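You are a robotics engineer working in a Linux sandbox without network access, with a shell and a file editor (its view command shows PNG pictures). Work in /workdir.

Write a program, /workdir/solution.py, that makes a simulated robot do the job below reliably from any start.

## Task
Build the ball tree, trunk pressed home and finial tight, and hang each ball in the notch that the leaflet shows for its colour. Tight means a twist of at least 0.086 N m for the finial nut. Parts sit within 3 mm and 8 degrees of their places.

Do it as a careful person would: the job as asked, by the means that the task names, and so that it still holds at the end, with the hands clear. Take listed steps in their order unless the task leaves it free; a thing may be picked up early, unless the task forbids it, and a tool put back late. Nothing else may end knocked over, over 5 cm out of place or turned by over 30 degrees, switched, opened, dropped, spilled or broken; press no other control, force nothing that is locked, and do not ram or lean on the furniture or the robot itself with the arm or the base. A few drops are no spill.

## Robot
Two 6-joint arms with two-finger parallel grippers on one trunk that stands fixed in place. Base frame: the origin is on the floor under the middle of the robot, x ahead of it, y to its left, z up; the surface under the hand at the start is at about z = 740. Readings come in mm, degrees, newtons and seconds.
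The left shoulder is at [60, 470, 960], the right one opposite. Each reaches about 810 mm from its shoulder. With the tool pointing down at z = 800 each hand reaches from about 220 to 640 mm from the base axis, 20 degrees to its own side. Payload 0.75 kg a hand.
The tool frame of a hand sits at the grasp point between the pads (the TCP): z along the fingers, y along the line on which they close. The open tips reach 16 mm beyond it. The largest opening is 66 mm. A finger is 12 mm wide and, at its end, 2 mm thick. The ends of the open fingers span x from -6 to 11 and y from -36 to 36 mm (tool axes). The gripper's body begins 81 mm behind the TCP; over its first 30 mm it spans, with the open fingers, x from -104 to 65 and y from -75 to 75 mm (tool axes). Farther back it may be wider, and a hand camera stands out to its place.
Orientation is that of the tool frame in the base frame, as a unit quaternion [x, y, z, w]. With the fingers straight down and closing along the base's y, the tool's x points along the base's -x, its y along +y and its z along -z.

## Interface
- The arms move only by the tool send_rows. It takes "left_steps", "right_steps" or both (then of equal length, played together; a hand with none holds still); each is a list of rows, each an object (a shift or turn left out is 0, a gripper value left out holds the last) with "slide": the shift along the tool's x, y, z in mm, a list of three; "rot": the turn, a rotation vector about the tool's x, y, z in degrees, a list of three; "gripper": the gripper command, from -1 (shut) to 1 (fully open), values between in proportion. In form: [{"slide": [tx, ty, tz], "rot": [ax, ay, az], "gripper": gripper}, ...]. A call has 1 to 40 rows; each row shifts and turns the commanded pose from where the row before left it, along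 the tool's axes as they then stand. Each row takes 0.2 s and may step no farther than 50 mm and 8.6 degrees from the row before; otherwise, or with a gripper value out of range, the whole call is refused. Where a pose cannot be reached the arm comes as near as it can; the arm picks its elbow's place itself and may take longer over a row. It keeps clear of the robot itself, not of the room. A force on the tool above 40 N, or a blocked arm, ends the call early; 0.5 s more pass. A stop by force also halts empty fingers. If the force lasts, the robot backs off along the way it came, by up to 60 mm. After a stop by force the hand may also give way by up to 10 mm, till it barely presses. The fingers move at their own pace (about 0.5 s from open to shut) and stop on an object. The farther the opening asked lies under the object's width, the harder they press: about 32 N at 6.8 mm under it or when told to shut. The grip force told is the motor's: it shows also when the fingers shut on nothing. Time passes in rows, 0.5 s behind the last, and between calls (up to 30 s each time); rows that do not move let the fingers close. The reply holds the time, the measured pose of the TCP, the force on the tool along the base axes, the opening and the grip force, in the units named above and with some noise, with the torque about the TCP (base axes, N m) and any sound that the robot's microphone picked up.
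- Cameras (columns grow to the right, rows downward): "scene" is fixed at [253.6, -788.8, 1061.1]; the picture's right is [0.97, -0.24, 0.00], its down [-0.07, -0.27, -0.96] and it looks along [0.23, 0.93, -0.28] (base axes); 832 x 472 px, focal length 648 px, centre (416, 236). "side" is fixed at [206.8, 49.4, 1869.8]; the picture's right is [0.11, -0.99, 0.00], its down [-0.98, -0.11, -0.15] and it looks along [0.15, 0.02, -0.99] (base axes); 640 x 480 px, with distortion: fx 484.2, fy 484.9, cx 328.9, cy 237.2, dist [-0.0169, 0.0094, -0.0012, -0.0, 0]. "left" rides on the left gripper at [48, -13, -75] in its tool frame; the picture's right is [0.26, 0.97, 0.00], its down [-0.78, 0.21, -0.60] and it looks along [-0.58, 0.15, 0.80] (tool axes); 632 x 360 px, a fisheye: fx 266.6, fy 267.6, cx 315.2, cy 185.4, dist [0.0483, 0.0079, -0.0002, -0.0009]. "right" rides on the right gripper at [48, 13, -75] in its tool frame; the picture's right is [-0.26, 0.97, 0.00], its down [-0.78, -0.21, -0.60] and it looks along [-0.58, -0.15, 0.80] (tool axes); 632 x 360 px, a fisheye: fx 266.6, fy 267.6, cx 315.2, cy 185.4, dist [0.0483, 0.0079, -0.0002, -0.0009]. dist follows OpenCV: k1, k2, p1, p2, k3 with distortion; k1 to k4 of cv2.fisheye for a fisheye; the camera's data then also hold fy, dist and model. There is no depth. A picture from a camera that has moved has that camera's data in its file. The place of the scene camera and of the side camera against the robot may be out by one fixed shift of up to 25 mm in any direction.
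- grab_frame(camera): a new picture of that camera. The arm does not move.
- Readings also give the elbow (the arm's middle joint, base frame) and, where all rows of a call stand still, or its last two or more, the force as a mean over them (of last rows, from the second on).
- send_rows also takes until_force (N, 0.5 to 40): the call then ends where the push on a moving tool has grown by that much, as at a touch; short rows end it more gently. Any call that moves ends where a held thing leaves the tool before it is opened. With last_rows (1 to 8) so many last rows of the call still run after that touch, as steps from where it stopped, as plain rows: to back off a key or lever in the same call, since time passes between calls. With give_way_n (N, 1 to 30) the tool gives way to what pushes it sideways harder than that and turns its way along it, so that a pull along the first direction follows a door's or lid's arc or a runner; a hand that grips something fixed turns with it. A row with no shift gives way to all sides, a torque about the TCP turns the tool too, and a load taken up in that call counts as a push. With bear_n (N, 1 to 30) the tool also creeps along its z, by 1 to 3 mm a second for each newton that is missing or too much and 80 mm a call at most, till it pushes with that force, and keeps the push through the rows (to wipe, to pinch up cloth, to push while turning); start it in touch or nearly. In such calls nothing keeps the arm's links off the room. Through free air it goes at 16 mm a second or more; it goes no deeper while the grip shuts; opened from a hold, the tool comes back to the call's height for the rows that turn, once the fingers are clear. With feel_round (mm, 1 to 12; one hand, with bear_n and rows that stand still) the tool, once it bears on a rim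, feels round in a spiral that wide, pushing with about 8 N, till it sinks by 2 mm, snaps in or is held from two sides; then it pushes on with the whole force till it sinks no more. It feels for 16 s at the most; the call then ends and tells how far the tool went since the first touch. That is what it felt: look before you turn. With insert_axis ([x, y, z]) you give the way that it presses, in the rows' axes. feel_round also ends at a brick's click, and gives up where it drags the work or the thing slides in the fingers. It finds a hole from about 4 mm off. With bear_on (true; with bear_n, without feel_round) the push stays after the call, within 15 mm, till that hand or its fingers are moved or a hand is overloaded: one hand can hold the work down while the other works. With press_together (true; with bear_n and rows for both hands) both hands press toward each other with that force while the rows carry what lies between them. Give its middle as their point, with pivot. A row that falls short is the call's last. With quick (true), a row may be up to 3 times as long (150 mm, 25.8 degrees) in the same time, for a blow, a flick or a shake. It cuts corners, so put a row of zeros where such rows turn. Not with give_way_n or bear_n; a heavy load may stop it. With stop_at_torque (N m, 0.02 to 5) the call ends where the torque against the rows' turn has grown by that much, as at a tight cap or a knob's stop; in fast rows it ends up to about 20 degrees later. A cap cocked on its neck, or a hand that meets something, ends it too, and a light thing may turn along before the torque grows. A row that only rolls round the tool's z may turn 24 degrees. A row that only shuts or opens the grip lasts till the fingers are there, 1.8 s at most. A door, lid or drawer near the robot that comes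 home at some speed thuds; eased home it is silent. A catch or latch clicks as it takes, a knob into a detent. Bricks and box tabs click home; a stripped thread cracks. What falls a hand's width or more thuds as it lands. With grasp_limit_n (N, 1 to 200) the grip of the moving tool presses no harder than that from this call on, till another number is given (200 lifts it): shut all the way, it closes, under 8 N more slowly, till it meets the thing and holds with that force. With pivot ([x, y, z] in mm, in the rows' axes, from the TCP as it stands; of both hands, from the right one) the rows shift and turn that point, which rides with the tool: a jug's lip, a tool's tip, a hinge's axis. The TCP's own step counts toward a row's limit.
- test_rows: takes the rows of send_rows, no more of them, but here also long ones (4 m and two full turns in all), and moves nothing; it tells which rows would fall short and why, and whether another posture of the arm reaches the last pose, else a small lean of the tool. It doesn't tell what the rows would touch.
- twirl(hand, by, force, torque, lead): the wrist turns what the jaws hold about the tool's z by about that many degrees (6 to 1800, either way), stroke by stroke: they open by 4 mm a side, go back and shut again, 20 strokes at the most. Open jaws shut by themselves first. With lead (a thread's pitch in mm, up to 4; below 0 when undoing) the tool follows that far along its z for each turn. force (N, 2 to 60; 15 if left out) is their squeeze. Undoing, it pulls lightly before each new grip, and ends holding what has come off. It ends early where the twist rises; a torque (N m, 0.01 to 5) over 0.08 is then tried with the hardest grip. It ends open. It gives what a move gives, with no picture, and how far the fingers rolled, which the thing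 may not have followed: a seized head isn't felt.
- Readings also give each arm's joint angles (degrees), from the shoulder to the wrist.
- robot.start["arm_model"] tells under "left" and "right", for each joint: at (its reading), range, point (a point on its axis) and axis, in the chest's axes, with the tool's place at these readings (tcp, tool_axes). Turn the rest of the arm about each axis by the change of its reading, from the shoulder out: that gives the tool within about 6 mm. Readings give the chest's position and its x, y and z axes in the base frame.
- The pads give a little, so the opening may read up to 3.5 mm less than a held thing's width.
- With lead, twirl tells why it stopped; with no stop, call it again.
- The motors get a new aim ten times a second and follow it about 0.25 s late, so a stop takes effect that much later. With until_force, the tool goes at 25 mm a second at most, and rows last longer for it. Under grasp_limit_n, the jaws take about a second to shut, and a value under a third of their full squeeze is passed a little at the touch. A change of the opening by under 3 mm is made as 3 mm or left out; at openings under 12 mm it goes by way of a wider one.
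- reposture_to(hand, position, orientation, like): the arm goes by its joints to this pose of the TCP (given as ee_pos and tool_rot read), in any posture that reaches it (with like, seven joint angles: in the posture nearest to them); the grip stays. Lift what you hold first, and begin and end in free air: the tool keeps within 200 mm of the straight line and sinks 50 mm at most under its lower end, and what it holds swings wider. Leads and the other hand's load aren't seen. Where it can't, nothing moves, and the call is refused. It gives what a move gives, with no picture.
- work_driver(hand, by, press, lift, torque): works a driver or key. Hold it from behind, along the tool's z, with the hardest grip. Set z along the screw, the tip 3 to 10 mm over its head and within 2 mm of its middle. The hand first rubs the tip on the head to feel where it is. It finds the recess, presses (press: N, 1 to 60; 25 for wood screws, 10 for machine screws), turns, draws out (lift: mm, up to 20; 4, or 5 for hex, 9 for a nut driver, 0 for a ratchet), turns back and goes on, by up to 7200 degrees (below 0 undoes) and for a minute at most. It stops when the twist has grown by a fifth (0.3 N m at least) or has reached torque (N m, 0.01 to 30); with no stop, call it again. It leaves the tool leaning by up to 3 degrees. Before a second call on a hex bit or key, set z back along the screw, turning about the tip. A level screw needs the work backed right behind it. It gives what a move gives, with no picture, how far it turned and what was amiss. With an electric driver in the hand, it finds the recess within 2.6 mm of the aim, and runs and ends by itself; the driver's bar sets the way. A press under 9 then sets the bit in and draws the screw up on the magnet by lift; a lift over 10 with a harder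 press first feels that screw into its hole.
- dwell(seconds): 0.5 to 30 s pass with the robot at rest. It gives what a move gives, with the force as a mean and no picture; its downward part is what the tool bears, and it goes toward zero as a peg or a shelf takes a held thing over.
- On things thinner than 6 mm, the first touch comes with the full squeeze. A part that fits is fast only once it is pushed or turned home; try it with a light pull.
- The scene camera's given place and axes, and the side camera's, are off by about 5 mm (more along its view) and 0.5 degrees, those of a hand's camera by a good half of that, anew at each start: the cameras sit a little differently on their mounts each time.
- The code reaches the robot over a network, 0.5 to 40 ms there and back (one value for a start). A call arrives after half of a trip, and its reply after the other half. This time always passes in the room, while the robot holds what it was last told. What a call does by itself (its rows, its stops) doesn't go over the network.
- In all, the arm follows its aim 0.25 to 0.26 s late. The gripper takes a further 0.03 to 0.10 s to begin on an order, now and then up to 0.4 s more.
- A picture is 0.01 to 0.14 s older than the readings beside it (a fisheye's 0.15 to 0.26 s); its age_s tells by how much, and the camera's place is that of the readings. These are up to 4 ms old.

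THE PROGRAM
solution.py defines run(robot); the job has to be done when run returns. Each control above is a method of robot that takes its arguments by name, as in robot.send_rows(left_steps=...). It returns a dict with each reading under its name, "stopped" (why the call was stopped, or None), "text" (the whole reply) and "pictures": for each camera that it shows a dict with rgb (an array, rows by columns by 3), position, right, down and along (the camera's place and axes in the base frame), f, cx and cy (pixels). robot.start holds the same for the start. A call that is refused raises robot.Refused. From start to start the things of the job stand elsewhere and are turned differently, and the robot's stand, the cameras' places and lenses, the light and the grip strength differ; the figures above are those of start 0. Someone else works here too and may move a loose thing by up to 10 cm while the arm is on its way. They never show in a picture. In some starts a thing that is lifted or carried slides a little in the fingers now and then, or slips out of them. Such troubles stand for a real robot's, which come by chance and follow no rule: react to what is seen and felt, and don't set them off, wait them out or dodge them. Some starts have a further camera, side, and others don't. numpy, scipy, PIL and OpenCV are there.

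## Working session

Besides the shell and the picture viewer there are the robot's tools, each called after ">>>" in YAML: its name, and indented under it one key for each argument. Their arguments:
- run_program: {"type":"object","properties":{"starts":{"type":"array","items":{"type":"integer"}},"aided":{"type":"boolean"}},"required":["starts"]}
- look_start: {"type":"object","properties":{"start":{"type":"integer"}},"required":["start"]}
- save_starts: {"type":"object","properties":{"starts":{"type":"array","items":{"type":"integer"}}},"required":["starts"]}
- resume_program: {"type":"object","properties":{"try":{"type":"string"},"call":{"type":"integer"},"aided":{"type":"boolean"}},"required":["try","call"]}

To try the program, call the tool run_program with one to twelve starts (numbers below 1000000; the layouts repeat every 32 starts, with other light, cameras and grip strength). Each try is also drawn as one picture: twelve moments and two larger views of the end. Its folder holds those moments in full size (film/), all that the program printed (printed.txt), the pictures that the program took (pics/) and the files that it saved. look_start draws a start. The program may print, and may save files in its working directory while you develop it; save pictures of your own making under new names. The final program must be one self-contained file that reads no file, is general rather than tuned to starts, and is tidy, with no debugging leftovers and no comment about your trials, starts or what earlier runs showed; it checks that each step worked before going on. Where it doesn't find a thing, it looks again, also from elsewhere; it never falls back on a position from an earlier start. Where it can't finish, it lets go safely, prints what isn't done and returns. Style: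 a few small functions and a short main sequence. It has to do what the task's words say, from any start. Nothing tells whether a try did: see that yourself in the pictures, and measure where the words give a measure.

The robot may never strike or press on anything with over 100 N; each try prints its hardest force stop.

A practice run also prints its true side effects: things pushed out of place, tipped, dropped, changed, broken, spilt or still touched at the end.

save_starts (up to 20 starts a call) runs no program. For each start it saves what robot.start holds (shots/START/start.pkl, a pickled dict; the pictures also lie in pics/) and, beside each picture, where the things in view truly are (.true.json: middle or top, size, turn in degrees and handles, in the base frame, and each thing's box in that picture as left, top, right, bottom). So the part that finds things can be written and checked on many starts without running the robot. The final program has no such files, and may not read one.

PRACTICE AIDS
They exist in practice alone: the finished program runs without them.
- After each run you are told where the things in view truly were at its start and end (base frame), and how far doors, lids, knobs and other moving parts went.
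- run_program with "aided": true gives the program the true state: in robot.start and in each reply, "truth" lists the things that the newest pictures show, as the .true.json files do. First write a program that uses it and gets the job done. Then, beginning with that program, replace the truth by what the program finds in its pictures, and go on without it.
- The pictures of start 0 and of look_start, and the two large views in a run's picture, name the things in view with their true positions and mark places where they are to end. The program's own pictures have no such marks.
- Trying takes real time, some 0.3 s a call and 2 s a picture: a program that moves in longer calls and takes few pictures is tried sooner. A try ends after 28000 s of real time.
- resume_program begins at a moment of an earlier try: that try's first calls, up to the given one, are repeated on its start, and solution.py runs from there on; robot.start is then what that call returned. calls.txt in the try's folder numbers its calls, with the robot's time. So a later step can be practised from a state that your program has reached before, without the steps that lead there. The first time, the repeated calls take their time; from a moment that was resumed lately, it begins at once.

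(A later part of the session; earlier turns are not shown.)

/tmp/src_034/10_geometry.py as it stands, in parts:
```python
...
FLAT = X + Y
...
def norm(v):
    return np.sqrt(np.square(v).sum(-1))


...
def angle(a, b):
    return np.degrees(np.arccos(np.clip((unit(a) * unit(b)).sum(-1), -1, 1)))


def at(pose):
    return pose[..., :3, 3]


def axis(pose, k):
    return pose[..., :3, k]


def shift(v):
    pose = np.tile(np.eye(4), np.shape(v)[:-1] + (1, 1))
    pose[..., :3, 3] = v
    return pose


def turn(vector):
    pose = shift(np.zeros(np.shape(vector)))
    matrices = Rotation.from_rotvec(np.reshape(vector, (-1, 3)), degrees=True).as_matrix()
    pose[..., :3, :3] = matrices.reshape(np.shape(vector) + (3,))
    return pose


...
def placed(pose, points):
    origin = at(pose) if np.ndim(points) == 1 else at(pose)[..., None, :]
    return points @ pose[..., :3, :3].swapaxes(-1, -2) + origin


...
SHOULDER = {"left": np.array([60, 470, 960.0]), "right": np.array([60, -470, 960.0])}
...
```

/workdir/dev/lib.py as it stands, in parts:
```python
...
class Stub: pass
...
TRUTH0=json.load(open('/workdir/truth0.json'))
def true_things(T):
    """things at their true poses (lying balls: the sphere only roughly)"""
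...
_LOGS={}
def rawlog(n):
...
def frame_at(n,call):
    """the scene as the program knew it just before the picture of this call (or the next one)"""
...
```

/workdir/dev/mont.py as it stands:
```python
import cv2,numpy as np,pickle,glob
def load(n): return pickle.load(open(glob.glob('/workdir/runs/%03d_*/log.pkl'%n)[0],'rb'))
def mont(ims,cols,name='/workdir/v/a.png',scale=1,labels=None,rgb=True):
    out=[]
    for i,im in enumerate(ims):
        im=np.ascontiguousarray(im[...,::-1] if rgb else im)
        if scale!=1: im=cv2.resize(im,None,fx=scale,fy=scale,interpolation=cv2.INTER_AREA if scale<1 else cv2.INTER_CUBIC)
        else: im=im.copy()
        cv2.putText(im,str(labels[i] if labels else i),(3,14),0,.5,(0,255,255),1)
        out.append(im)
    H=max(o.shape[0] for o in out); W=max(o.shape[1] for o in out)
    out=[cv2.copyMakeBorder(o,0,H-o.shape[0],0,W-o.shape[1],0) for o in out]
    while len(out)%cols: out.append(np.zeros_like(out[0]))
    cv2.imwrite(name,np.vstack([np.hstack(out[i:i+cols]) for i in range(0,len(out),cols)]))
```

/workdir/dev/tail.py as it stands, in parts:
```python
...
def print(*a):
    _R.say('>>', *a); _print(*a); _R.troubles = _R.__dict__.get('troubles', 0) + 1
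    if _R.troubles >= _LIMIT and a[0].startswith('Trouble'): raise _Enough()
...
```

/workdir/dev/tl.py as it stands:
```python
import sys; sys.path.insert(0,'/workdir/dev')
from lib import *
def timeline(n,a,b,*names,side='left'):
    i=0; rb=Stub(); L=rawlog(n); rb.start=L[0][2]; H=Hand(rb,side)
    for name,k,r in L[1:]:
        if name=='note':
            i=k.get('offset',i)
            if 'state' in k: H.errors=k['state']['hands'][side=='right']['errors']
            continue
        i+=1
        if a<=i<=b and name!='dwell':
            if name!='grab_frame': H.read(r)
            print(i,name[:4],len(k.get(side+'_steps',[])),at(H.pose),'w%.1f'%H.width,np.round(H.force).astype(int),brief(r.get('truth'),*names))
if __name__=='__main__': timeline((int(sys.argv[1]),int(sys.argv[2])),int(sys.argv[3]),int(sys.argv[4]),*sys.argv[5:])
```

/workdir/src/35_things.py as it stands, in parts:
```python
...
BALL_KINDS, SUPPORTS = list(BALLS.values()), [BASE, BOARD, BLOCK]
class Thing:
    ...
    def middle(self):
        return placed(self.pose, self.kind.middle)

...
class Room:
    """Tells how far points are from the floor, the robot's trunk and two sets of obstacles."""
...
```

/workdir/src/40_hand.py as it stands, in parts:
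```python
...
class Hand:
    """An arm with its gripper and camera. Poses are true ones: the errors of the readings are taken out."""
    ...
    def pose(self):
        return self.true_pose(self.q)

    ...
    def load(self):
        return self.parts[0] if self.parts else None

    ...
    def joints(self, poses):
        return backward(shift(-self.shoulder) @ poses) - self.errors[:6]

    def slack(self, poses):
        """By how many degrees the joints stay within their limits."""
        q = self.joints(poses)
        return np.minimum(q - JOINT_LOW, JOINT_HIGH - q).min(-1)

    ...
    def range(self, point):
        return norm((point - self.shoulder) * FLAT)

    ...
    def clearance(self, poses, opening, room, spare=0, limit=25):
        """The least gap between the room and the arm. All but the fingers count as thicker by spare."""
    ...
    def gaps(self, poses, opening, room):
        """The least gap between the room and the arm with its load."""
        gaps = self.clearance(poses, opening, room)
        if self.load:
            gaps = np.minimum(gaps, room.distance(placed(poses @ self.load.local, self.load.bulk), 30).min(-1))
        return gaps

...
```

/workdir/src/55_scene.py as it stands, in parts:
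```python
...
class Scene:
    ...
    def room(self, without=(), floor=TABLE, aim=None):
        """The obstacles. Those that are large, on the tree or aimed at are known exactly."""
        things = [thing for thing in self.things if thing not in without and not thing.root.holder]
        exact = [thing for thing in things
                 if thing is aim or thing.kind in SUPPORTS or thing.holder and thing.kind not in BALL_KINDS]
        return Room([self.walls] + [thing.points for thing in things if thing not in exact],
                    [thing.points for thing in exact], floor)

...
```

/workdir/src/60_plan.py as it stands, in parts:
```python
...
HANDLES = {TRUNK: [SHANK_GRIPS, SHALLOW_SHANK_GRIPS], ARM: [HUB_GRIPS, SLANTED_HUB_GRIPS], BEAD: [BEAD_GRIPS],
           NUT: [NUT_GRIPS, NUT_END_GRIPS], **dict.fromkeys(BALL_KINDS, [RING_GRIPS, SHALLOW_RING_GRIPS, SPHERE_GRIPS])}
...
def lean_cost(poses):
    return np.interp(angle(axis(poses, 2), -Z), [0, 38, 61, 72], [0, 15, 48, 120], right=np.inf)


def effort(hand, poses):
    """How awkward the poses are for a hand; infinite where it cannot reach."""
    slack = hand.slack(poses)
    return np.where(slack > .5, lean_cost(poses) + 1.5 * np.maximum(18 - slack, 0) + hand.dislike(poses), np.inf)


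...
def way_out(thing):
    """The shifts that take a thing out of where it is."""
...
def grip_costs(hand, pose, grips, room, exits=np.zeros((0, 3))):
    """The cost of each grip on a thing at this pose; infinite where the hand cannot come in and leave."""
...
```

>>> run_program:
  starts: [0,3,17,4,9,10,12,14]
  aided: true

```text
start 0: the program ran to its end; ended at 2609 s after 1629 calls; force stops 0; side effects: none; picture: runs/035_start0/film.png
truly, at the start (base frame, mm): tree base middle [445.0, 133.0, 754.0], turned 52.0 degrees; notched arm middle [550.0, 317.0, 747.0], turned -4.0 degrees; green bead middle [358.0, 599.0, 756.0], turned 0.0 degrees; red ball middle [347.0, -317.0, 759.0], turned -9.0 degrees; red ball middle [592.0, -234.0, 782.0], turned 126.0 degrees; cream ball middle [530.0, 30.0, 758.0], turned 6.0 degrees; cream ball middle [318.0, -234.0, 757.0], turned -145.0 degrees; notched arm middle [493.0, 376.0, 747.0], turned 0.0 degrees; green bead middle [443.0, 467.0, 756.0], turned 140.0 degrees; blue ball middle [443.0, -19.0, 782.0], turned -77.0 degrees; blue ball middle [606.0, 5.0, 782.0], turned 157.0 degrees; yellow ball middle [722.0, 119.0, 782.0], turned -9.0 degrees; yellow ball middle [643.0, -120.0, 782.0], turned -139.0 degrees; tree trunk middle [582.0, 536.0, 856.0], turned -104.0 degrees; finial nut middle [337.0, 286.0, 753.0], turned -167.0 degrees; ball board middle [463.0, -112.0, 750.0], turned -92.0 degrees
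truly, at the end (base frame, mm): tree base middle [429.0, 295.0, 754.0], turned 36.0 degrees; notched arm middle [429.0, 295.0, 871.0], turned 36.0 degrees; green bead middle [429.0, 295.0, 940.0], turned -56.0 degrees; red ball middle [484.0, 336.0, 833.0], turned 35.0 degrees; red ball middle [372.0, 255.0, 833.0], turned -142.0 degrees; cream ball middle [528.0, 364.0, 833.0], turned -144.0 degrees; cream ball middle [331.0, 222.0, 833.0], turned -144.0 degrees; notched arm middle [429.0, 295.0, 917.0], turned -56.0 degrees; green bead middle [429.0, 295.0, 894.0], turned 125.0 degrees; blue ball middle [391.0, 353.0, 879.0], turned -57.0 degrees; blue ball middle [467.0, 236.0, 879.0], turned 114.0 degrees; yellow ball middle [722.0, 119.0, 782.0], turned -9.0 degrees; yellow ball middle [643.0, -120.0, 782.0], turned -139.0 degrees; tree trunk middle [429.0, 295.0, 858.0], turned -145.0 degrees; finial nut middle [429.0, 295.0, 973.0], turned -94.0 degrees; trunk block middle [581.0, 536.0, 753.0], turned -104.0 degrees
Trouble: the arm is not where it was.
Trouble: the arm is not where it was.
Trouble: the left hand was stopped.
Trouble: the hands cannot get at the yellow ball.
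Trouble: the hands cannot get at the yellow ball.
Trouble: the hands cannot get at the yellow ball.
Trouble: the hands cannot get at the yellow ball.
Trouble: the hands cannot get at the yellow ball.

start 3: the program ran to its end; ended at 2649 s after 1771 calls; force stops 0; side effects: none; picture: runs/035_start3/film.png
truly, at the start (base frame, mm): tree base middle [479.0, 58.0, 754.0], turned -82.0 degrees; notched arm middle [415.0, 213.0, 747.0], turned -1.0 degrees; green bead middle [292.0, 101.0, 756.0], turned -50.0 degrees; red ball middle [361.0, 71.0, 782.0], turned 174.0 degrees; red ball middle [345.0, -34.0, 782.0], turned -37.0 degrees; cream ball middle [543.0, -114.0, 782.0], turned -60.0 degrees; cream ball middle [269.0, -3.0, 782.0], turned 155.0 degrees; notched arm middle [464.0, 288.0, 747.0], turned -178.0 degrees; green bead middle [246.0, 314.0, 756.0], turned -47.0 degrees; blue ball middle [313.0, -428.0, 782.0], turned 131.0 degrees; blue ball middle [396.0, -352.0, 782.0], turned -9.0 degrees; yellow ball middle [535.0, -196.0, 782.0], turned -170.0 degrees; yellow ball middle [462.0, -65.0, 782.0], turned 118.0 degrees; tree trunk middle [370.0, 409.0, 856.0], turned -100.0 degrees; finial nut middle [527.0, 376.0, 753.0], turned -69.0 degrees; ball board middle [370.0, -260.0, 750.0], turned -90.0 degrees
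truly, at the end (base frame, mm): tree base middle [459.0, 292.0, 754.0], turned -54.0 degrees; notched arm middle [459.0, 292.0, 871.0], turned 36.0 degrees; green bead middle [459.0, 292.0, 894.0], turned 36.0 degrees; red ball middle [517.0, 331.0, 833.0], turned -145.0 degrees; red ball middle [405.0, 250.0, 833.0], turned 38.0 degrees; cream ball middle [360.0, 222.0, 833.0], turned 27.0 degrees; cream ball middle [558.0, 361.0, 833.0], turned -145.0 degrees; notched arm middle [459.0, 292.0, 917.0], turned 125.0 degrees; green bead middle [459.0, 292.0, 940.0], turned -55.0 degrees; blue ball middle [501.0, 235.0, 879.0], turned -67.0 degrees; blue ball middle [420.0, 349.0, 879.0], turned 125.0 degrees; yellow ball middle [530.0, 194.0, 879.0], turned -54.0 degrees; yellow ball middle [388.0, 392.0, 879.0], turned 125.0 degrees; tree trunk middle [459.0, 292.0, 858.0], turned -53.0 degrees; finial nut middle [459.0, 292.0, 973.0], turned -99.0 degrees; trunk block middle [369.0, 409.0, 753.0], turned -100.0 degrees
The tree is built and all balls hang.

start 17: the program ran to its end; ended at 2299 s after 1484 calls; force stops 0; side effects: none; picture: runs/035_start17/film.png
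truly, at the start (base frame, mm): tree base middle [367.0, 217.0, 754.0], turned 108.0 degrees; notched arm middle [329.0, 351.0, 747.0], turned 2.0 degrees; green bead middle [216.0, 628.0, 756.0], turned -119.0 degrees; red ball middle [281.0, -254.0, 782.0], turned -105.0 degrees; red ball middle [244.0, 59.0, 782.0], turned 132.0 degrees; cream ball middle [248.0, -224.0, 758.0], turned -103.0 degrees; cream ball middle [218.0, -146.0, 791.0], turned 0.0 degrees; notched arm middle [345.0, 424.0, 747.0], turned 4.0 degrees; green bead middle [533.0, 409.0, 756.0], turned -85.0 degrees; blue ball middle [311.0, 70.0, 782.0], turned -180.0 degrees; blue ball middle [453.0, 23.0, 782.0], turned -17.0 degrees; yellow ball middle [510.0, 270.0, 782.0], turned 0.0 degrees; yellow ball middle [488.0, -159.0, 782.0], turned 59.0 degrees; tree trunk middle [345.0, 514.0, 856.0], turned -88.0 degrees; finial nut middle [207.0, 271.0, 753.0], turned -97.0 degrees; ball board middle [320.0, -110.0, 750.0], turned -90.0 degrees
truly, at the end (base frame, mm): tree base middle [487.0, 506.0, 754.0], turned 156.0 degrees; notched arm middle [487.0, 506.0, 871.0], turned 63.0 degrees; green bead middle [487.0, 505.0, 940.0], turned 154.0 degrees; red ball middle [519.0, 569.0, 833.0], turned -101.0 degrees; red ball middle [455.0, 444.0, 833.0], turned 64.0 degrees; cream ball middle [539.0, 614.0, 833.0], turned 64.0 degrees; cream ball middle [431.0, 398.0, 834.0], turned 63.0 degrees; notched arm middle [487.0, 505.0, 917.0], turned -27.0 degrees; green bead middle [487.0, 505.0, 894.0], turned -26.0 degrees; blue ball middle [424.0, 538.0, 879.0], turned 153.0 degrees; blue ball middle [551.0, 474.0, 879.0], turned -38.0 degrees; yellow ball middle [378.0, 561.0, 879.0],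 turned -28.0 degrees; yellow ball middle [594.0, 451.0, 879.0], turned -27.0 degrees; tree trunk middle [487.0, 506.0, 858.0], turned -115.0 degrees; finial nut middle [487.0, 506.0, 973.0], turned -121.0 degrees; trunk block middle [345.0, 515.0, 753.0], turned -88.0 degrees
Trouble: the bead is not where it was.
The tree is built and all balls hang.

start 4: the program ran to its end; ended at 2275 s after 1550 calls; force stops 0; side effects: none; picture: runs/035_start4/film.png
truly, at the start (base frame, mm): tree base middle [509.0, 309.0, 754.0], turned -49.0 degrees; notched arm middle [487.0, 457.0, 747.0], turned -2.0 degrees; green bead middle [293.0, 377.0, 756.0], turned 79.0 degrees; red ball middle [405.0, 101.0, 782.0], turned -171.0 degrees; red ball middle [481.0, 123.0, 782.0], turned -135.0 degrees; cream ball middle [625.0, -36.0, 759.0], turned 89.0 degrees; cream ball middle [360.0, -141.0, 782.0], turned -32.0 degrees; notched arm middle [516.0, 507.0, 747.0], turned 2.0 degrees; green bead middle [374.0, 739.0, 756.0], turned -16.0 degrees; blue ball middle [538.0, -118.0, 782.0], turned -157.0 degrees; blue ball middle [564.0, 158.0, 782.0], turned 103.0 degrees; yellow ball middle [464.0, -114.0, 782.0], turned -57.0 degrees; yellow ball middle [386.0, -46.0, 791.0], turned 0.0 degrees; tree trunk middle [453.0, 606.0, 856.0], turned -116.0 degrees; finial nut middle [319.0, 586.0, 753.0], turned 2.0 degrees; ball board middle [420.0, -10.0, 750.0], turned -90.0 degrees
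truly, at the end (base frame, mm): tree base middle [428.0, 366.0, 754.0], turned -47.0 degrees; notched arm middle [428.0, 366.0, 871.0], turned 44.0 degrees; green bead middle [428.0, 366.0, 894.0], turned 132.0 degrees; red ball middle [477.0, 414.0, 833.0], turned 44.0 degrees; red ball middle [379.0, 318.0, 833.0], turned -135.0 degrees; cream ball middle [516.0, 449.0, 833.0], turned -136.0 degrees; cream ball middle [340.0, 284.0, 833.0], turned 43.0 degrees; notched arm middle [428.0, 366.0, 917.0], turned -44.0 degrees; green bead middle [429.0, 366.0, 940.0], turned -48.0 degrees; blue ball middle [478.0, 318.0, 879.0], turned -44.0 degrees; blue ball middle [378.0, 416.0, 879.0], turned 136.0 degrees; yellow ball middle [342.0, 451.0, 879.0], turned -46.0 degrees; yellow ball middle [516.0, 282.0, 879.0], turned -45.0 degrees; tree trunk middle [428.0, 366.0, 858.0], turned -137.0 degrees; finial nut middle [428.0, 366.0, 973.0], turned -129.0 degrees; trunk block middle [453.0, 606.0, 753.0], turned -116.0 degrees
The tree is built and all balls hang.

start 9: the program ran to its end; ended at 2514 s after 1636 calls; force stops 0; side effects: none; picture: runs/035_start9/film.png
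truly, at the start (base frame, mm): tree base middle [488.0, 136.0, 754.0], turned 25.0 degrees; notched arm middle [291.0, 173.0, 747.0], turned -97.0 degrees; green bead middle [351.0, 449.0, 756.0], turned -167.0 degrees; red ball middle [358.0, -244.0, 761.0], turned -113.0 degrees; red ball middle [567.0, -77.0, 782.0], turned 77.0 degrees; cream ball middle [403.0, -48.0, 782.0], turned -128.0 degrees; cream ball middle [332.0, -265.0, 782.0], turned -175.0 degrees; notched arm middle [417.0, 362.0, 747.0], turned 4.0 degrees; green bead middle [255.0, 476.0, 756.0], turned -101.0 degrees; blue ball middle [248.0, -299.0, 782.0], turned -104.0 degrees; blue ball middle [475.0, -8.0, 782.0], turned -14.0 degrees; yellow ball middle [318.0, -42.0, 782.0], turned 68.0 degrees; yellow ball middle [557.0, -263.0, 782.0], turned -168.0 degrees; tree trunk middle [462.0, 467.0, 856.0], turned -119.0 degrees; finial nut middle [337.0, 548.0, 753.0], turned -29.0 degrees; ball board middle [370.0, -160.0, 750.0], turned -90.0 degrees
truly, at the end (base frame, mm): tree base middle [400.0, 238.0, 754.0], turned 27.0 degrees; notched arm middle [400.0, 238.0, 871.0], turned -154.0 degrees; green bead middle [400.0, 238.0, 894.0], turned 115.0 degrees; red ball middle [337.0, 210.0, 833.0], turned 31.0 degrees; red ball middle [462.0, 268.0, 833.0], turned 26.0 degrees; cream ball middle [291.0, 184.0, 833.0], turned -154.0 degrees; cream ball middle [509.0, 291.0, 833.0], turned -154.0 degrees; notched arm middle [400.0, 238.0, 917.0], turned -65.0 degrees; green bead middle [400.0, 238.0, 940.0], turned -155.0 degrees; blue ball middle [432.0, 174.0, 879.0], turned 113.0 degrees; blue ball middle [370.0, 302.0, 879.0], turned -65.0 degrees; yellow ball middle [451.0,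 127.0, 879.0], turned 115.0 degrees; yellow ball middle [349.0, 350.0, 879.0], turned -64.0 degrees; tree trunk middle [400.0, 238.0, 858.0], turned -154.0 degrees; finial nut middle [400.0, 238.0, 973.0], turned -127.0 degrees; trunk block middle [462.0, 467.0, 753.0], turned -119.0 degrees
Trouble: the fingers do not get round the red ball.
The tree is built and all balls hang.

start 10: the program ran to its end; ended at 9 s after 6 calls; force stops 0; side effects: none; picture: runs/035_start10/film.png
truly, at the start (base frame, mm): tree base middle [548.0, 292.0, 754.0], turned 74.0 degrees; notched arm middle [293.0, 435.0, 747.0], turned 5.0 degrees; green bead middle [225.0, 332.0, 756.0], turned 140.0 degrees; red ball middle [367.0, 129.0, 756.0], turned 94.0 degrees; red ball middle [498.0, 102.0, 782.0], turned 42.0 degrees; cream ball middle [305.0, 270.0, 782.0], turned -174.0 degrees; cream ball middle [404.0, 221.0, 782.0], turned 55.0 degrees; notched arm middle [431.0, 533.0, 747.0], turned -1.0 degrees; green bead middle [419.0, 303.0, 756.0], turned -166.0 degrees; blue ball middle [508.0, 11.0, 782.0], turned -79.0 degrees; blue ball middle [286.0, 115.0, 782.0], turned -94.0 degrees; yellow ball middle [365.0, -141.0, 782.0], turned -167.0 degrees; yellow ball middle [233.0, 236.0, 782.0], turned -136.0 degrees; tree trunk middle [412.0, 655.0, 856.0], turned -62.0 degrees; finial nut middle [290.0, 667.0, 753.0], turned 12.0 degrees; ball board middle [320.0, -10.0, 750.0], turned -90.0 degrees
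truly, at the end (base frame, mm): tree base middle [548.0, 292.0, 754.0], turned 74.0 degrees; notched arm middle [293.0, 435.0, 747.0], turned 5.0 degrees; green bead middle [225.0, 332.0, 756.0], turned 140.0 degrees; red ball middle [367.0, 129.0, 756.0], turned 94.0 degrees; red ball middle [498.0, 102.0, 782.0], turned 42.0 degrees; cream ball middle [305.0, 270.0, 782.0], turned -174.0 degrees; cream ball middle [404.0, 221.0, 782.0], turned 55.0 degrees; notched arm middle [431.0, 533.0, 747.0], turned -1.0 degrees; green bead middle [419.0, 303.0, 756.0], turned -166.0 degrees; blue ball middle [508.0, 11.0, 782.0], turned -79.0 degrees; blue ball middle [286.0, 115.0, 782.0], turned -94.0 degrees; yellow ball middle [365.0, -141.0, 782.0], turned -167.0 degrees; yellow ball middle [233.0, 236.0, 782.0], turned -136.0 degrees; tree trunk middle [412.0, 655.0, 856.0], turned -62.0 degrees; finial nut middle [290.0, 667.0, 753.0], turned 12.0 degrees; ball board middle [320.0, -10.0, 750.0], turned -90.0 degrees
Trouble: the right hand cannot reach there.
Trouble: the right hand cannot reach there.
Trouble: the right hand cannot reach there.
Nothing is done: not all parts were found.

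start 12: the program ran to its end; ended at 2512 s after 1639 calls; force stops 2, the hardest at 40 N; side effects: none; picture: runs/035_start12/film.png
truly, at the start (base frame, mm): tree base middle [529.0, 180.0, 754.0], turned -30.0 degrees; notched arm middle [676.0, 474.0, 747.0], turned 86.0 degrees; green bead middle [295.0, 576.0, 756.0], turned -134.0 degrees; red ball middle [374.0, -203.0, 782.0], turned 29.0 degrees; red ball middle [353.0, -132.0, 782.0], turned 10.0 degrees; cream ball middle [461.0, -86.0, 790.0], turned 0.0 degrees; cream ball middle [491.0, -232.0, 782.0], turned -132.0 degrees; notched arm middle [423.0, 475.0, 747.0], turned 6.0 degrees; green bead middle [474.0, 364.0, 756.0], turned -39.0 degrees; blue ball middle [389.0, 237.0, 782.0], turned 111.0 degrees; blue ball middle [355.0, 87.0, 782.0], turned 100.0 degrees; yellow ball middle [357.0, 156.0, 782.0], turned 102.0 degrees; yellow ball middle [641.0, -20.0, 757.0], turned 12.0 degrees; tree trunk middle [476.0, 576.0, 856.0], turned -80.0 degrees; finial nut middle [321.0, 297.0, 753.0], turned 69.0 degrees; ball board middle [432.0, -49.0, 750.0], turned -93.0 degrees
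truly, at the end (base frame, mm): tree base middle [479.0, 444.0, 754.0], turned 75.0 degrees; notched arm middle [479.0, 444.0, 917.0], turned 163.0 degrees; green bead middle [479.0, 444.0, 940.0], turned -107.0 degrees; red ball middle [500.0, 511.0, 833.0], turned -107.0 degrees; red ball middle [459.0, 376.0, 833.0], turned 73.0 degrees; cream ball middle [443.0, 327.0, 833.0], turned 76.0 degrees; cream ball middle [514.0, 560.0, 833.0], turned -106.0 degrees; notched arm middle [479.0, 444.0, 871.0], turned -106.0 degrees; green bead middle [479.0, 444.0, 894.0], turned -17.0 degrees; blue ball middle [411.0, 464.0, 879.0], turned 163.0 degrees; blue ball middle [546.0, 424.0, 879.0], turned 151.0 degrees; yellow ball middle [363.0, 481.0, 879.0], turned 163.0 degrees; yellow ball middle [594.0, 408.0, 879.0], turned 162.0 degrees; tree trunk middle [479.0, 444.0, 858.0], turned -107.0 degrees; finial nut middle [479.0, 444.0, 973.0], turned 80.0 degrees; trunk block middle [475.0, 576.0, 753.0], turned -80.0 degrees
Trouble: the left hand was stopped.
Trouble: the left hand was stopped.
Trouble: the bead is not where it was.
The tree is built and all balls hang.

start 14: the program ran to its end; ended at 2247 s after 1442 calls; force stops 0; side effects: none; picture: runs/035_start14/film.png
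truly, at the start (base frame, mm): tree base middle [452.0, 200.0, 754.0], turned 172.0 degrees; notched arm middle [460.0, 364.0, 747.0], turned 168.0 degrees; green bead middle [270.0, 572.0, 756.0], turned -43.0 degrees; red ball middle [598.0, 151.0, 782.0], turned -150.0 degrees; red ball middle [505.0, 59.0, 782.0], turned 34.0 degrees; cream ball middle [419.0, 45.0, 782.0], turned -177.0 degrees; cream ball middle [454.0, -206.0, 756.0], turned -82.0 degrees; notched arm middle [406.0, 459.0, 747.0], turned 5.0 degrees; green bead middle [540.0, 667.0, 756.0], turned 80.0 degrees; blue ball middle [349.0, -185.0, 782.0], turned 156.0 degrees; blue ball middle [576.0, -44.0, 782.0], turned -79.0 degrees; yellow ball middle [251.0, -201.0, 756.0], turned -83.0 degrees; yellow ball middle [241.0, 142.0, 782.0], turned -44.0 degrees; tree trunk middle [441.0, 557.0, 856.0], turned -93.0 degrees; finial nut middle [553.0, 538.0, 753.0], turned -60.0 degrees; ball board middle [349.0, -61.0, 750.0], turned -89.0 degrees
truly, at the end (base frame, mm): tree base middle [417.0, 311.0, 754.0], turned -146.0 degrees; notched arm middle [416.0, 311.0, 871.0], turned -147.0 degrees; green bead middle [416.0, 311.0, 894.0], turned -58.0 degrees; red ball middle [357.0, 271.0, 833.0], turned -147.0 degrees; red ball middle [474.0, 350.0, 833.0], turned -147.0 degrees; cream ball middle [517.0, 377.0, 833.0], turned -148.0 degrees; cream ball middle [315.0, 244.0, 833.0], turned -147.0 degrees; notched arm middle [416.0, 311.0, 917.0], turned -59.0 degrees; green bead middle [416.0, 311.0, 940.0], turned 32.0 degrees; blue ball middle [453.0, 253.0, 879.0], turned -51.0 degrees; blue ball middle [379.0, 371.0, 881.0], turned -59.0 degrees; yellow ball middle [480.0, 209.0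, 879.0], turned -59.0 degrees; yellow ball middle [353.0, 416.0, 879.0], turned 125.0 degrees; tree trunk middle [417.0, 311.0, 858.0], turned -57.0 degrees; finial nut middle [417.0, 311.0, 973.0], turned -105.0 degrees; trunk block middle [440.0, 556.0, 753.0], turned -93.0 degrees
The tree is built and all balls hang.
```

```bash
cd /workdir; rm -rf runs/035*/pics; for s in 0 17 9 12; do echo "== $s"; grep -n -B4 -E ">> Trouble" runs/035_start$s/out.txt | cut -c1-150 | head -24; done; cat > /tmp/q.py <<'E'
import sys; sys.path.insert(0,'/workdir/dev')
from lib import *
for s in range(32):
    try: st=pickle.load(open('/workdir/shots/%d/start.pkl'%s,'rb'))
    except Exception: continue
    rb=Stub(); rb.start=st
    for side in SHOULDER:
        h=Hand(rb,side)
        if h.slack(h.pose)<12: print(s,side,h.q.round(),st[side+'_joint angles'],at(h.pose))
E
python /tmp/q.py
```

```text
== 0
98-[358 577s]    locate arm 0.91 [497.2 379.2 745.1] x0 z(-1>1)
99-[358 577s]   examined arm true-4-3+2 y0 t0
100-[358 577s]  PICK arm left HUB_GRIPS cost9 lean0>1 to base [448.8 138.3 917.1] x89 z(11>1)
101-[361 584s]    sight arm 0.00/0.8 0.00/0.8 [0. 0. 0.] 0.0deg FAILED
102:[361 584s] >> Trouble: the arm is not where it was.
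103-[368 596s]    locate arm 0.00 [497.2 379.2 745.1] x0 z(0>0)
104:[368 596s] >> Trouble: the arm is not where it was.
--
203-[650 1066s]   picked true-5-2-1 y-142 t99
204-[650 1066s]  PUT finial left NUT_GRIPS cost5 lean2>4 to table [450.  550.  755.4] x57 z(-122>95)
205-[651 1073s] STOP stopped in row 30 (left hand): the held thing left the tool; the commanded pose is now the measured one [0.4, 0.5, 1.8] [-0.2, -0
206-[651 1073s] SOUND thud
207:[651 1073s] >> Trouble: the left hand was stopped.
--
485-[1595 2532s] BRING yellow ball cpu314
486-[1601 2555s]    locate yellow ball 0.80 [728.  122.9 805.6] x-6 z(8>0)
487-[1601 2555s]    share 0.78
488-[1601 2555s]   examined yellow ball true-6-4+3 y-9 t0
489:[1601 2555s] >> Trouble: the hands cannot get at the yellow ball.
490-[1608 2569s]    locate yellow ball 0.83 [727.5 123.  805.5] x-7 z(137>0)
491-[1608 2569s]    share 0.78
492-[1608 2569s]   examined yellow ball true-5-4+4 y-9 t0
493:[1608 2569s] >> Trouble: the hands cannot get at the yellow ball.
494-[1615 2582s]    locate yellow ball 0.77 [725.9 123.3 806.4] x-8 z(158>1)
== 17
76-[277 473s]    locate bead 0.94 [541.5 408.  755. ] x5 z(-53>0)
77-[277 473s]   examined bead true-8+1+1 y-85 t0
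78-[277 473s]  PICK bead left BEAD_GRIPS cost8 lean0>0 to base [390.3 160.5 894.4] x-102 z(86>0)
79-[280 479s]    sight bead 0.00/1.0 0.00/1.0 [0. 0. 0.] 0.0deg FAILED
80:[280 479s] >> Trouble: the bead is not where it was.
== 9
285-[1092 1634s]   examined red ball true+2+10+3 y-113 t91
286-[1092 1634s]  PICK red ball right SPHERE_GRIPS cost37 lean3>3 to table [ 464.  -430.4  749.3] x-2 z(-68>108)
287-[1095 1647s]    sight red ball 0.49/0.9 0.50/0.9 [ 0.6 -2.7 -0.5] 4.3deg 
288-[1104 1657s]    creep [2.3 0.1 5.7] n8 [-6.9 -4.9  6.1] STUCK
289:[1104 1657s] >> Trouble: the fingers do not get round the red ball.
== 12
158-[551 851s]    load 0.50 max0.51/16 [-1.  -1.1  0.2] 1.8deg w9.0 true+1+0+0 y15 t1
159-[551 851s]   picked true+1+0+0 y15 t1
160-[551 851s]  PUT base left SHANK_TOP_GRIPS cost32 lean1>0 to table [510. 445. 768.] x55 z(0>0)
161-[552 856s] STOP stopped in row 8 (left hand): the force on the tool passed its limit at 40 N (the readings are from after the stop); the commanded
162:[552 856s] >> Trouble: the left hand was stopped.
163-[552 856s]  PUT base left SHANK_TOP_GRIPS cost34 lean7>0 to table [510. 445. 768.] x-125 z(0>0)
164-[553 859s] STOP stopped in row 12 (left hand): the force on the tool passed its limit at 40 N (the readings are from after the stop); the commande
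165:[553 859s] >> Trouble: the left hand was stopped.
--
175-[586 910s]    locate bead 0.93 [296.8 577.9 755.2] x45 z(138>0)
176-[586 910s]   examined bead true-2-2+1 y-134 t0
177-[586 910s]  PICK bead left BEAD_GRIPS cost7 lean0>0 to base [479.1 444.1 939.8] x-16 z(33>0)
178-[589 915s]    sight bead 0.00/1.0 0.00/1.0 [0. 0. 0.] 0.0deg FAILED
179:[589 915s] >> Trouble: the bead is not where it was.
5 right [58. 48. 35.  0. 98. 58.] [58.4, 47.8, 0.0, 35.3, 0.1, 98.4, 57.9] [350.3   2.8 954.3]
10 right [58. 49. 33.  0. 99. 58.] [58.5, 48.8, 0.0, 33.4, 0.0, 99.3, 58.0] [351.1   4.8 953.9]
```

```bash
cd /workdir; cat > /tmp/q.py <<'E'
import sys; sys.path.insert(0,'/workdir/dev')
from lib import *
st=pickle.load(open('/workdir/shots/0/start.pkl','rb'))
m=st['arm_model']['left']; print({k:(v if k!='joints' else [j['range'] for j in v]) for k,v in m.items()} if isinstance(m,dict) else m)
sc,v=frame_at((35,0),1606); L=sc.hands[0]; print(L.errors)
t=[t for t in sc.things if t.kind.name=='yellow ball' and t.middle[0]>700][0]
for g in HANDLES[t.kind]:
    P=t.pose@g.poses; s=np.where(np.isfinite(lean_cost(P)),L.slack(P),-99); i=s.argmax(); print(s[i],L.joints(P[i]),angle(axis(P[i],2),-Z),(s>.5).sum(),np.isfinite(grip_costs(L,t.pose,g,sc.room(aim=t),way_out(t))).sum())
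import lib; lib._LOGS.clear()
for s in range(32):
    T=true_things(TRUTH0[str(s)]); r=max((min(norm((t.middle-SHOULDER[h])*FLAT) for h in SHOULDER),t.kind.name,int(t.tilt)) for t in T if t.kind not in SUPPORTS)
    if r[0]>660: print(s,'%.0f %s %d'%r,end='; ')
E
python /tmp/q.py | cut -c1-900; sed -n 150,170p runs/035_start12/out.txt | cut -c1-260
```

```text
{'at': [-36.09, 2.88, 0.0, 100.04, -0.08, 78.65, -36.05], 'range': [[-175.0, 175.0], [-104.0, 70.0], [0.0, 0.0], [2.0, 178.0], [-175.0, 175.0], [-105.0, 126.0], [-175.0, 175.0]], 'point': [[60.0, 470.0, -48.1], [60.0, 470.0, 0.0], [60.0, 470.0, 0.0], [120.2, 513.9, 296.6], [277.8, 628.7, 251.9], [356.5, 686.1, 229.6], [354.1, 684.6, 124.9]], 'axis': [[0.0, 0.0, -1.0], [-0.589, 0.8081, 0.0], [0.0, 0.0, 0.0], [-0.589, 0.8081, 0.0], [-0.7877, -0.5741, 0.2235], [-0.5888, 0.8083, 0.0013], [0.0229, 0.0151, 0.9996]], 'slides': [False, False, False, False, False, False, False], 'tcp': [352.0, 683.1, 29.9], 'tool_axes': [[-0.9998, -0.001, 0.0222], [-0.0013, 0.9999, -0.015], [-0.0221, -0.0151, -0.9996]]}
[-1.   1.1 -0.5  4.2 -1.5 -1.9 -1.3 -2.2  5.3  1.4  1.4 -5.6  0.1 -0.2 -0.3]
3.8724002597479767 [-26.4  66.1  45.4  -4.2  11.6 145.5] 57.863165686809054 14 0
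5.792531133631073 [-26.4  64.2  48.7  -4.2  10.2 145.5] 57.863165686809054 18 0
-0.955932716995747 [ -26.6   71.    45.9   71.1    3.2 -152.1] 62.12423353843157 0 0
0 749 yellow ball 0; 1 708 blue ball 0; 2 664 yellow ball 0; 4 702 cream ball 97; 5 692 blue ball 109; 6 681 blue ball 0; 8 661 blue ball 0; 12 724 yellow ball 109; 13 707 red ball 109; 14 669 blue ball 0; 15 665 yellow ball 0; 18 683 yellow ball 0; 19 674 yellow ball 0; 20 682 arm 0; 24 738 red ball 0; 25 666 red ball 0; 27 661 cream ball 0; 29 689 yellow ball 0; 30 688 red ball 0; 31 683 blue ball 0; 
[528 803s] MOVE_TREE  cpu127
[534 820s]    locate base 0.60 [463.9 129.2 768.2] x57 z(-37>0)
[534 820s]    sight base 0.57/0.9 0.85/1.0 [-0.  0.  0.] 0.1deg 
[534 820s]    found base [-0.1  0.1 -0.3] 0.1deg true+1-0-0 y16 t0
[534 820s]   examined base true+1-0-0 y16 t0
[534 820s]  PICK base left SHANK_TOP_GRIPS cost33 lean0>0 to table [510. 445. 768.] x-125 z(0>0)
[537 836s]    sight base 0.53/0.9 0.69/0.8 [-0.5  0.  -0.5] 0.1deg 
[543 844s]    creep [-0.2  0.   0.5] n5 [ 7.9 -6.7  2.1] 
[551 851s]    load 0.50 max0.51/16 [-1.  -1.1  0.2] 1.8deg w9.0 true+1+0+0 y15 t1
[551 851s]   picked true+1+0+0 y15 t1
[551 851s]  PUT base left SHANK_TOP_GRIPS cost32 lean1>0 to table [510. 445. 768.] x55 z(0>0)
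[552 856s] STOP stopped in row 8 (left hand): the force on the tool passed its limit at 40 N (the readings are from after the stop); the commanded pose is now the measured one [-10.4, 6.0, -10.7] [-1.1, -0.1, 0.5]
[552 856s] >> Trouble: the left hand was stopped.
[552 856s]  PUT base left SHANK_TOP_GRIPS cost34 lean7>0 to table [510. 445. 768.] x-125 z(0>0)
[553 859s] STOP stopped in row 12 (left hand): the force on the tool passed its limit at 40 N (the readings are from after the stop); the commanded pose is now the measured one [-9.6, 3.9, -12.0] [-0.7, -1.2, 0.6]
[553 859s] >> Trouble: the left hand was stopped.
[553 859s]  PUT base left SHANK_TOP_GRIPS cost80 lean9>0 to table [480. 445. 768.] x75 z(0>0)
[556 864s]    load 0.52 max0.52/17 [-5.8  0.9  1.6] 2.4deg w9.0 true-1+1+0 y78 t2
[562 871s]    creep [-1.1  0.1 -0.5] n2 [ 4.  -0.1 -7.8] 
[570 878s]    creep [-0.6 -0.3  3. ] n8 [ -7.5   0.7 -10.7] STUCK
[580 896s]    locate base 0.53 [478.5 443.8 768. ] x29 z(48>0)
```

```bash
cd /workdir; cat > /tmp/q.py <<'E'
import sys; sys.path.insert(0,'/workdir/dev')
from lib import *
sc,v=frame_at((35,0),1606); L=sc.hands[0]
t=[t for t in sc.things if t.kind.name=='yellow ball' and t.middle[0]>700][0]; room=sc.room(aim=t)
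for g in HANDLES[t.kind][1:2]:
    P=t.pose@g.poses; P=P[np.isfinite(effort(L,P))]
    for p in P:
        b=p@shift(np.outer([0,15,30,45],-Z)); print(L.joints(p).round(),int(angle(axis(p,2),-Z)),L.slack(b),L.slack(shift(Z*32)@p).round(),L.clearance(b,46,room,3,6),L.clearance(b[0],46,Room([],[t.points]),3,6).round(1))
print(cKDTree(sc.walls).query(t.middle))
E
python /tmp/q.py | cut -c1-200; python dev/tl.py 35 12 549 556 base 2>&1 | cut -c1-200 | head -12
```

```text
[-25.  66.  41. -20.  23. 161.] 51 [ 3.6  5.4  2.1 -1.3] 7.0 [-39.3 -32.5 -19.4 -12.4] 6.0
[-26.  64.  49.  -4.  10. 146.] 57 [ 5.8  3.2  0.8 -1.2] 9.0 [-35.9 -28.4 -20.6 -20.9] 6.0
[-28.  64.  53. 101.   8.  40.] 64 [3.7 5.2 7.  8.9] 3.0 [-37.2 -32.6 -38.8 -35.9] 4.4
[-30.  66.  55. 127.  18.  13.] 70 [ 4.4  8.1 11.4 14.5] 9.0 [-42.8 -37.4 -39.8 -34.9] -13.7
[-29.  66.  42.  25.  23. 128.] 53 [ 3.6  8.3 12.4 12.8] 7.0 [-19.8 -17.  -12.3 -10.5] 6.0
[-30.  66.  48.  63.  17.  90.] 60 [ 4.5  8.7 12.4 13. ] 8.0 [-40.6 -41.2 -38.3 -39.1] 3.7
[-31.  67.  51. 100.  21.  53.] 67 [ 3.5  7.4 10.8 14. ] 8.0 [-35.4 -37.  -29.4 -25.9] -16.5
[-33.  69.  40.  57.  29. 109.] 59 [ 1.   5.7  9.7 13.2] 5.0 [-24.8 -26.  -18.2 -11.6] 5.4
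[-33.  69.  46.  85.  27.  81.] 67 [ 1.2  5.4  9.  12.2] 5.0 [-24.6 -23.4 -14.7  -8.9] -15.5
[ -29.   65.   55.  127.   17. -166.] 70 [  3.5  -3.8 -11.4  -8. ] 9.0 [-45.3 -37.9 -43.6 -36.7] 6.0
[ -28.   64.   53.   97.    7. -136.] 64 [ 3.3  4.7 -3.3 -9.2] 3.0 [-34.1 -30.5 -35.2 -32.8] 6.0
[-26.  64.  48.  -5.  11. -33.] 57 [ 5.6  3.9  1.4 -0.6] 9.0 [-36.6 -29.  -20.2 -20.3] 6.0
[-25.  67.  39. -20.  24. -19.] 51 [ 3.1  8.1 12.4 12.8] 6.0 [-39.5 -32.9 -19.7 -10.9] 6.0
[ -31.   66.   51.   98.   20. -125.] 67 [ 3.7  7.6 11.1 14.3] 8.0 [-38.6 -39.9 -32.1 -29. ] 6.0
[-30.  66.  47.  60.  17. -87.] 60 [ 4.5  8.8 12.4 12.8] 8.0 [-38.9 -38.4 -36.8 -36.2] 6.0
[-29.  67.  40.  24.  23. -50.] 53 [ 3.2  8.1 12.3 13.2] 7.0 [-16.3 -13.7  -8.4  -6.8] 6.0
[-33.  69.  45.  83.  27. -97.] 67 [ 1.3  5.5  9.1 12.4] 6.0 [-26.  -24.5 -15.9 -10.1] 6.0
[-33.  69.  39.  55.  29. -69.] 59 [ 0.8  5.6  9.7 13.2] 5.0 [-23.8 -24.7 -17.1 -10.4] 6.0
(58.67333620632715, 317)
549 send 1 [465.8 130.  979.6] w9.0 [-11   9 -14] tree base [462 132 785] y15 t1
551 grab 0 [465.8 130.  979.6] w9.0 [-11   9 -14] tree base [462 132 785] y15 t1
552 send 19 [502.6 208.6 954.2] w9.0 [-10   6 -11] tree base [495 223 760] y26 t5
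553 send 36 [520.  256.  967.5] w9.0 [-10   4 -12] tree base [511 264 773] y-4 t3
554 send 14 [477.8 442.4 969.9] w9.0 [ 10  -1 -10] tree base [478 445 773] y78 t2
556 grab 0 [477.8 442.4 969.9] w9.0 [ 10  -1 -10] tree base [477 445 773] y78 t2
```

View /workdir/runs/035_start12/film.png

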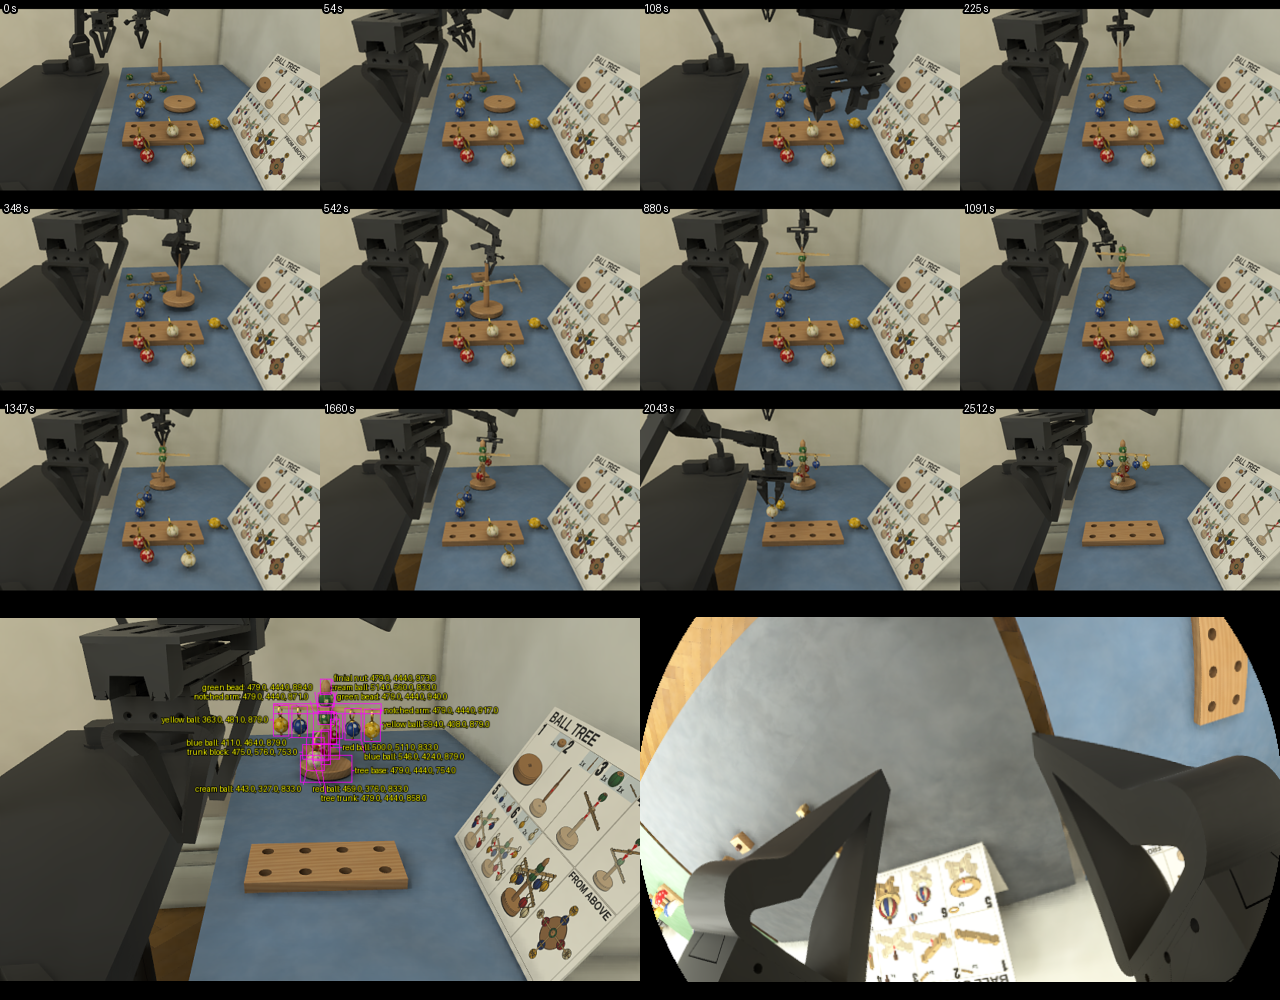

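```bash
cd /workdir; cat > /tmp/q.py <<'E'
import sys; sys.path.insert(0,'/workdir/dev')
from lib import *
L=[l for l in rawlog((35,12)) if l[0]!='note']
sc,v=frame_at((35,12),551); h=sc.hands[0]; p=h.pose; print(h.q, L[552][2]['left_joint angles'], h.load.kind.name, len(h.load.bulk), placed(h.load.pose,h.load.bulk)[:,2].min())
print(L[552][2]['text'][-420:])
for r in L[552][1]['left_steps']:
    p=p@shift(r['slide'])@turn(r['rot']); print(at(p).round(),h.joints(p).round(),round(angle(axis(p,2),-Z)),h.gaps(p,9,sc.room()).round(),placed(p@h.load.local,h.load.bulk)[:,2].min().round())
E
python /tmp/q.py | cut -c1-300
```

```text
[-38.2  39.2  46.1  -4.2  96.6 -49.1] [28.8, 39.7, 0.0, 50.3, 4.2, 97.2, 50.8] base 278 769.0850304810841
5.3, -0.5]
right_elbow: [20.0, -463.0, 1263.0]
left joints allow a turn about the tool's z of: [220.0, -120.0]
chest position: [0.1, -0.0, 960.0]
chest axes: [[1.0, 0.0001, -0.0001], [-0.0001, 1.0, 0.0], [0.0001, 0.0, 1.0]]
stops so far: 1, the hardest at 40 N
stopped in row 8 (left hand): the force on the tool passed its limit at 40 N (the readings are from after the stop); the commanded pose is now the measured one
[467. 131. 979.] [-38.  39.  46.  -4.  97. -49.] 1 10.0 769.0
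[466. 130. 990.] [-38.  40.  43.  -4.  99. -49.] 1 12.0 779.0
[ 464.  134. 1010.] [-38.  38.  42.  -4. 101. -49.] 1 17.0 800.0
[ 464.  133. 1010.] [-38.  38.  42.  -4. 101. -49.] 1 18.0 800.0
[ 479.  164. 1013.] [-35.  35.  46.  -4.  99. -50.] 0 25.0 804.0
[ 491.  195. 1016.] [-31.  33.  50.  -4.  97. -51.] 0 24.0 807.0
[ 500.  227. 1019.] [-27.  30.  54.  -4.  96. -52.] 1 23.0 810.0
[ 506.  259. 1021.] [-24.  27.  58.  -4.  94. -52.] 1 25.0 812.0
[ 510.  291. 1023.] [-20.  25.  62.  -4.  92. -53.] 1 25.0 813.0
[ 512.  323. 1025.] [-16.  22.  66.  -4.  91. -54.] 2 25.0 814.0
[ 510.  355. 1026.] [-13.  20.  70.  -4.  89. -55.] 2 25.0 815.0
[ 506.  386. 1026.] [ -9.  17.  73.  -4.  88. -55.] 2 25.0 815.0
[ 500.  417. 1026.] [ -5.  15.  77.  -4.  86. -56.] 3 25.0 814.0
[ 492.  446. 1026.] [ -2.  12.  81.  -4.  84. -57.] 3 25.0 814.0
[ 493.  447. 1014.] [ -2.  14.  81.  -4.  84. -57.] 2 25.0 804.0
[494. 448. 999.] [ -1.  14.  83.  -4.  82. -57.] 2 25.0 789.0
[494. 449. 984.] [ -1.  15.  85.  -4.  79. -57.] 2 25.0 773.0
[494. 449. 984.] [ -1.  15.  85.  -4.  79. -57.] 2 25.0 773.0
[494. 449. 984.] [ -1.  15.  85.  -4.  79. -57.] 2 25.0 773.0
```

```bash
cd /workdir; grep -n -A32 "BRING blue" runs/035_start14/out.txt | grep -E "PUT|aimed|creep|entry|examined|CAUGHT" | cut -c1-150 | head -40; cat > /tmp/q.py <<'E'
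import sys; sys.path.insert(0,'/workdir/dev')
from lib import *
for s in range(32):
    T=true_things(TRUTH0[str(s)])
    for t in T:
        l,r=[norm((t.middle-SHOULDER[h])*FLAT) for h in SHOULDER]
        if t.kind in BALL_KINDS and l>580 and r>680: print(s,'%s %d/%d t%d'%(t.kind.name[:3],l,r,t.tilt),end='; ')
E
python /tmp/q.py
```

```text
258-[955 1454s]   examined blue ball true-2+2+1 y-79 t0
261-[966 1476s]    creep [0.3 0.1 0.2] n6 [-9.7  9.   2.1] 
264-[974 1485s]  PUT blue ball left RING_GRIPS cost35 lean45>35 to arm [382.6 371.4 905.7] x121 z(31>15)
269-[985 1506s]    aimed 0.83/101 [-0.   0.6  0.6] yaw0.3 dy -0 +1 +1
270-[995 1516s]    creep [ 0.1  0.4 -1. ] n5 [-4.3  1.  -1.1] 
271-[1006 1527s]    creep [-0.5  0.3  0.2] n11 [-3.4  3.5 -0.3] 
272-[1010 1531s]    creep [0.4 0.3 0.2] n4 [ 0.  -0.4  3.2] 
276-[1020 1548s]    entry 0.62 [ 0.9 -4.5  1.7]
278-[1020 1548s]   examined blue ball true-4-2-1 y-59 t11
282-[1027 1567s]   examined blue ball true-0+3-2 y156 t0
285-[1037 1589s]    creep [1.5 0.3 0.6] n5 [-4.9 11.8  1.3] 
288-[1046 1599s]  PUT blue ball left RING_GRIPS cost58 lean41>10 to arm [456.3 252.6 906.5] x-58 z(63>36)
293-[1056 1614s]    aimed 0.50/55 [-1.5 -0.4 -1.9] yaw-0.2 dy -0 +1 +0
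294-[1064 1622s]    creep [ 0.  -0.4 -0.3] n5 [ 8.7 -6.4  0.4] 
295-[1075 1633s]    creep [ 0.3  0.4 -0. ] n11 [ 6.5 -4.9 -0.3] 
296-[1081 1638s]    creep [ 0.1 -0.8  0.6] n6 [ 6.6 -5.8  3.1] 
300-[1091 1656s]    entry 0.61 [-1.7 -0.9  1.1]
302-[1091 1656s]   examined blue ball true-3+0-1 y-51 t1
306-[1097 1674s]   examined cream ball true-1+0-1 y-177 t0
309-[1106 1687s]    creep [-0.6  0.8  0.2] n5 [ 0.2 -1.3  2.5] 
0 cre 634/694 t100; 0 blu 717/723 t0; 0 yel 749/886 t0; 1 cre 645/739 t0; 1 blu 725/707 t0; 2 blu 600/805 t0; 2 yel 664/712 t0; 4 cre 748/702 t97; 4 blu 592/805 t0; 5 red 582/936 t0; 5 blu 768/692 t109; 6 blu 680/779 t0; 7 blu 652/701 t0; 8 cre 606/690 t0; 8 yel 615/790 t0; 11 cre 632/751 t0; 12 yel 752/723 t109; 13 red 784/707 t109; 13 cre 589/876 t0; 13 yel 631/687 t0; 14 red 625/821 t0; 14 red 605/691 t0; 15 yel 665/831 t0; 16 yel 648/704 t97; 18 yel 683/837 t0; 19 yel 673/750 t0; 20 cre 585/882 t0; 20 yel 618/797 t0; 22 cre 625/735 t0; 22 blu 598/801 t0; 24 red 756/737 t0; 24 cre 599/747 t0; 26 red 655/707 t0; 27 cre 660/684 t0; 28 yel 633/868 t0; 28 yel 608/722 t0; 29 red 618/715 t0; 29 yel 689/781 t0; 30 red 787/688 t0; 30 yel 638/747 t0; 31 red 589/802 t0; 31 blu 782/683 t0; 
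```

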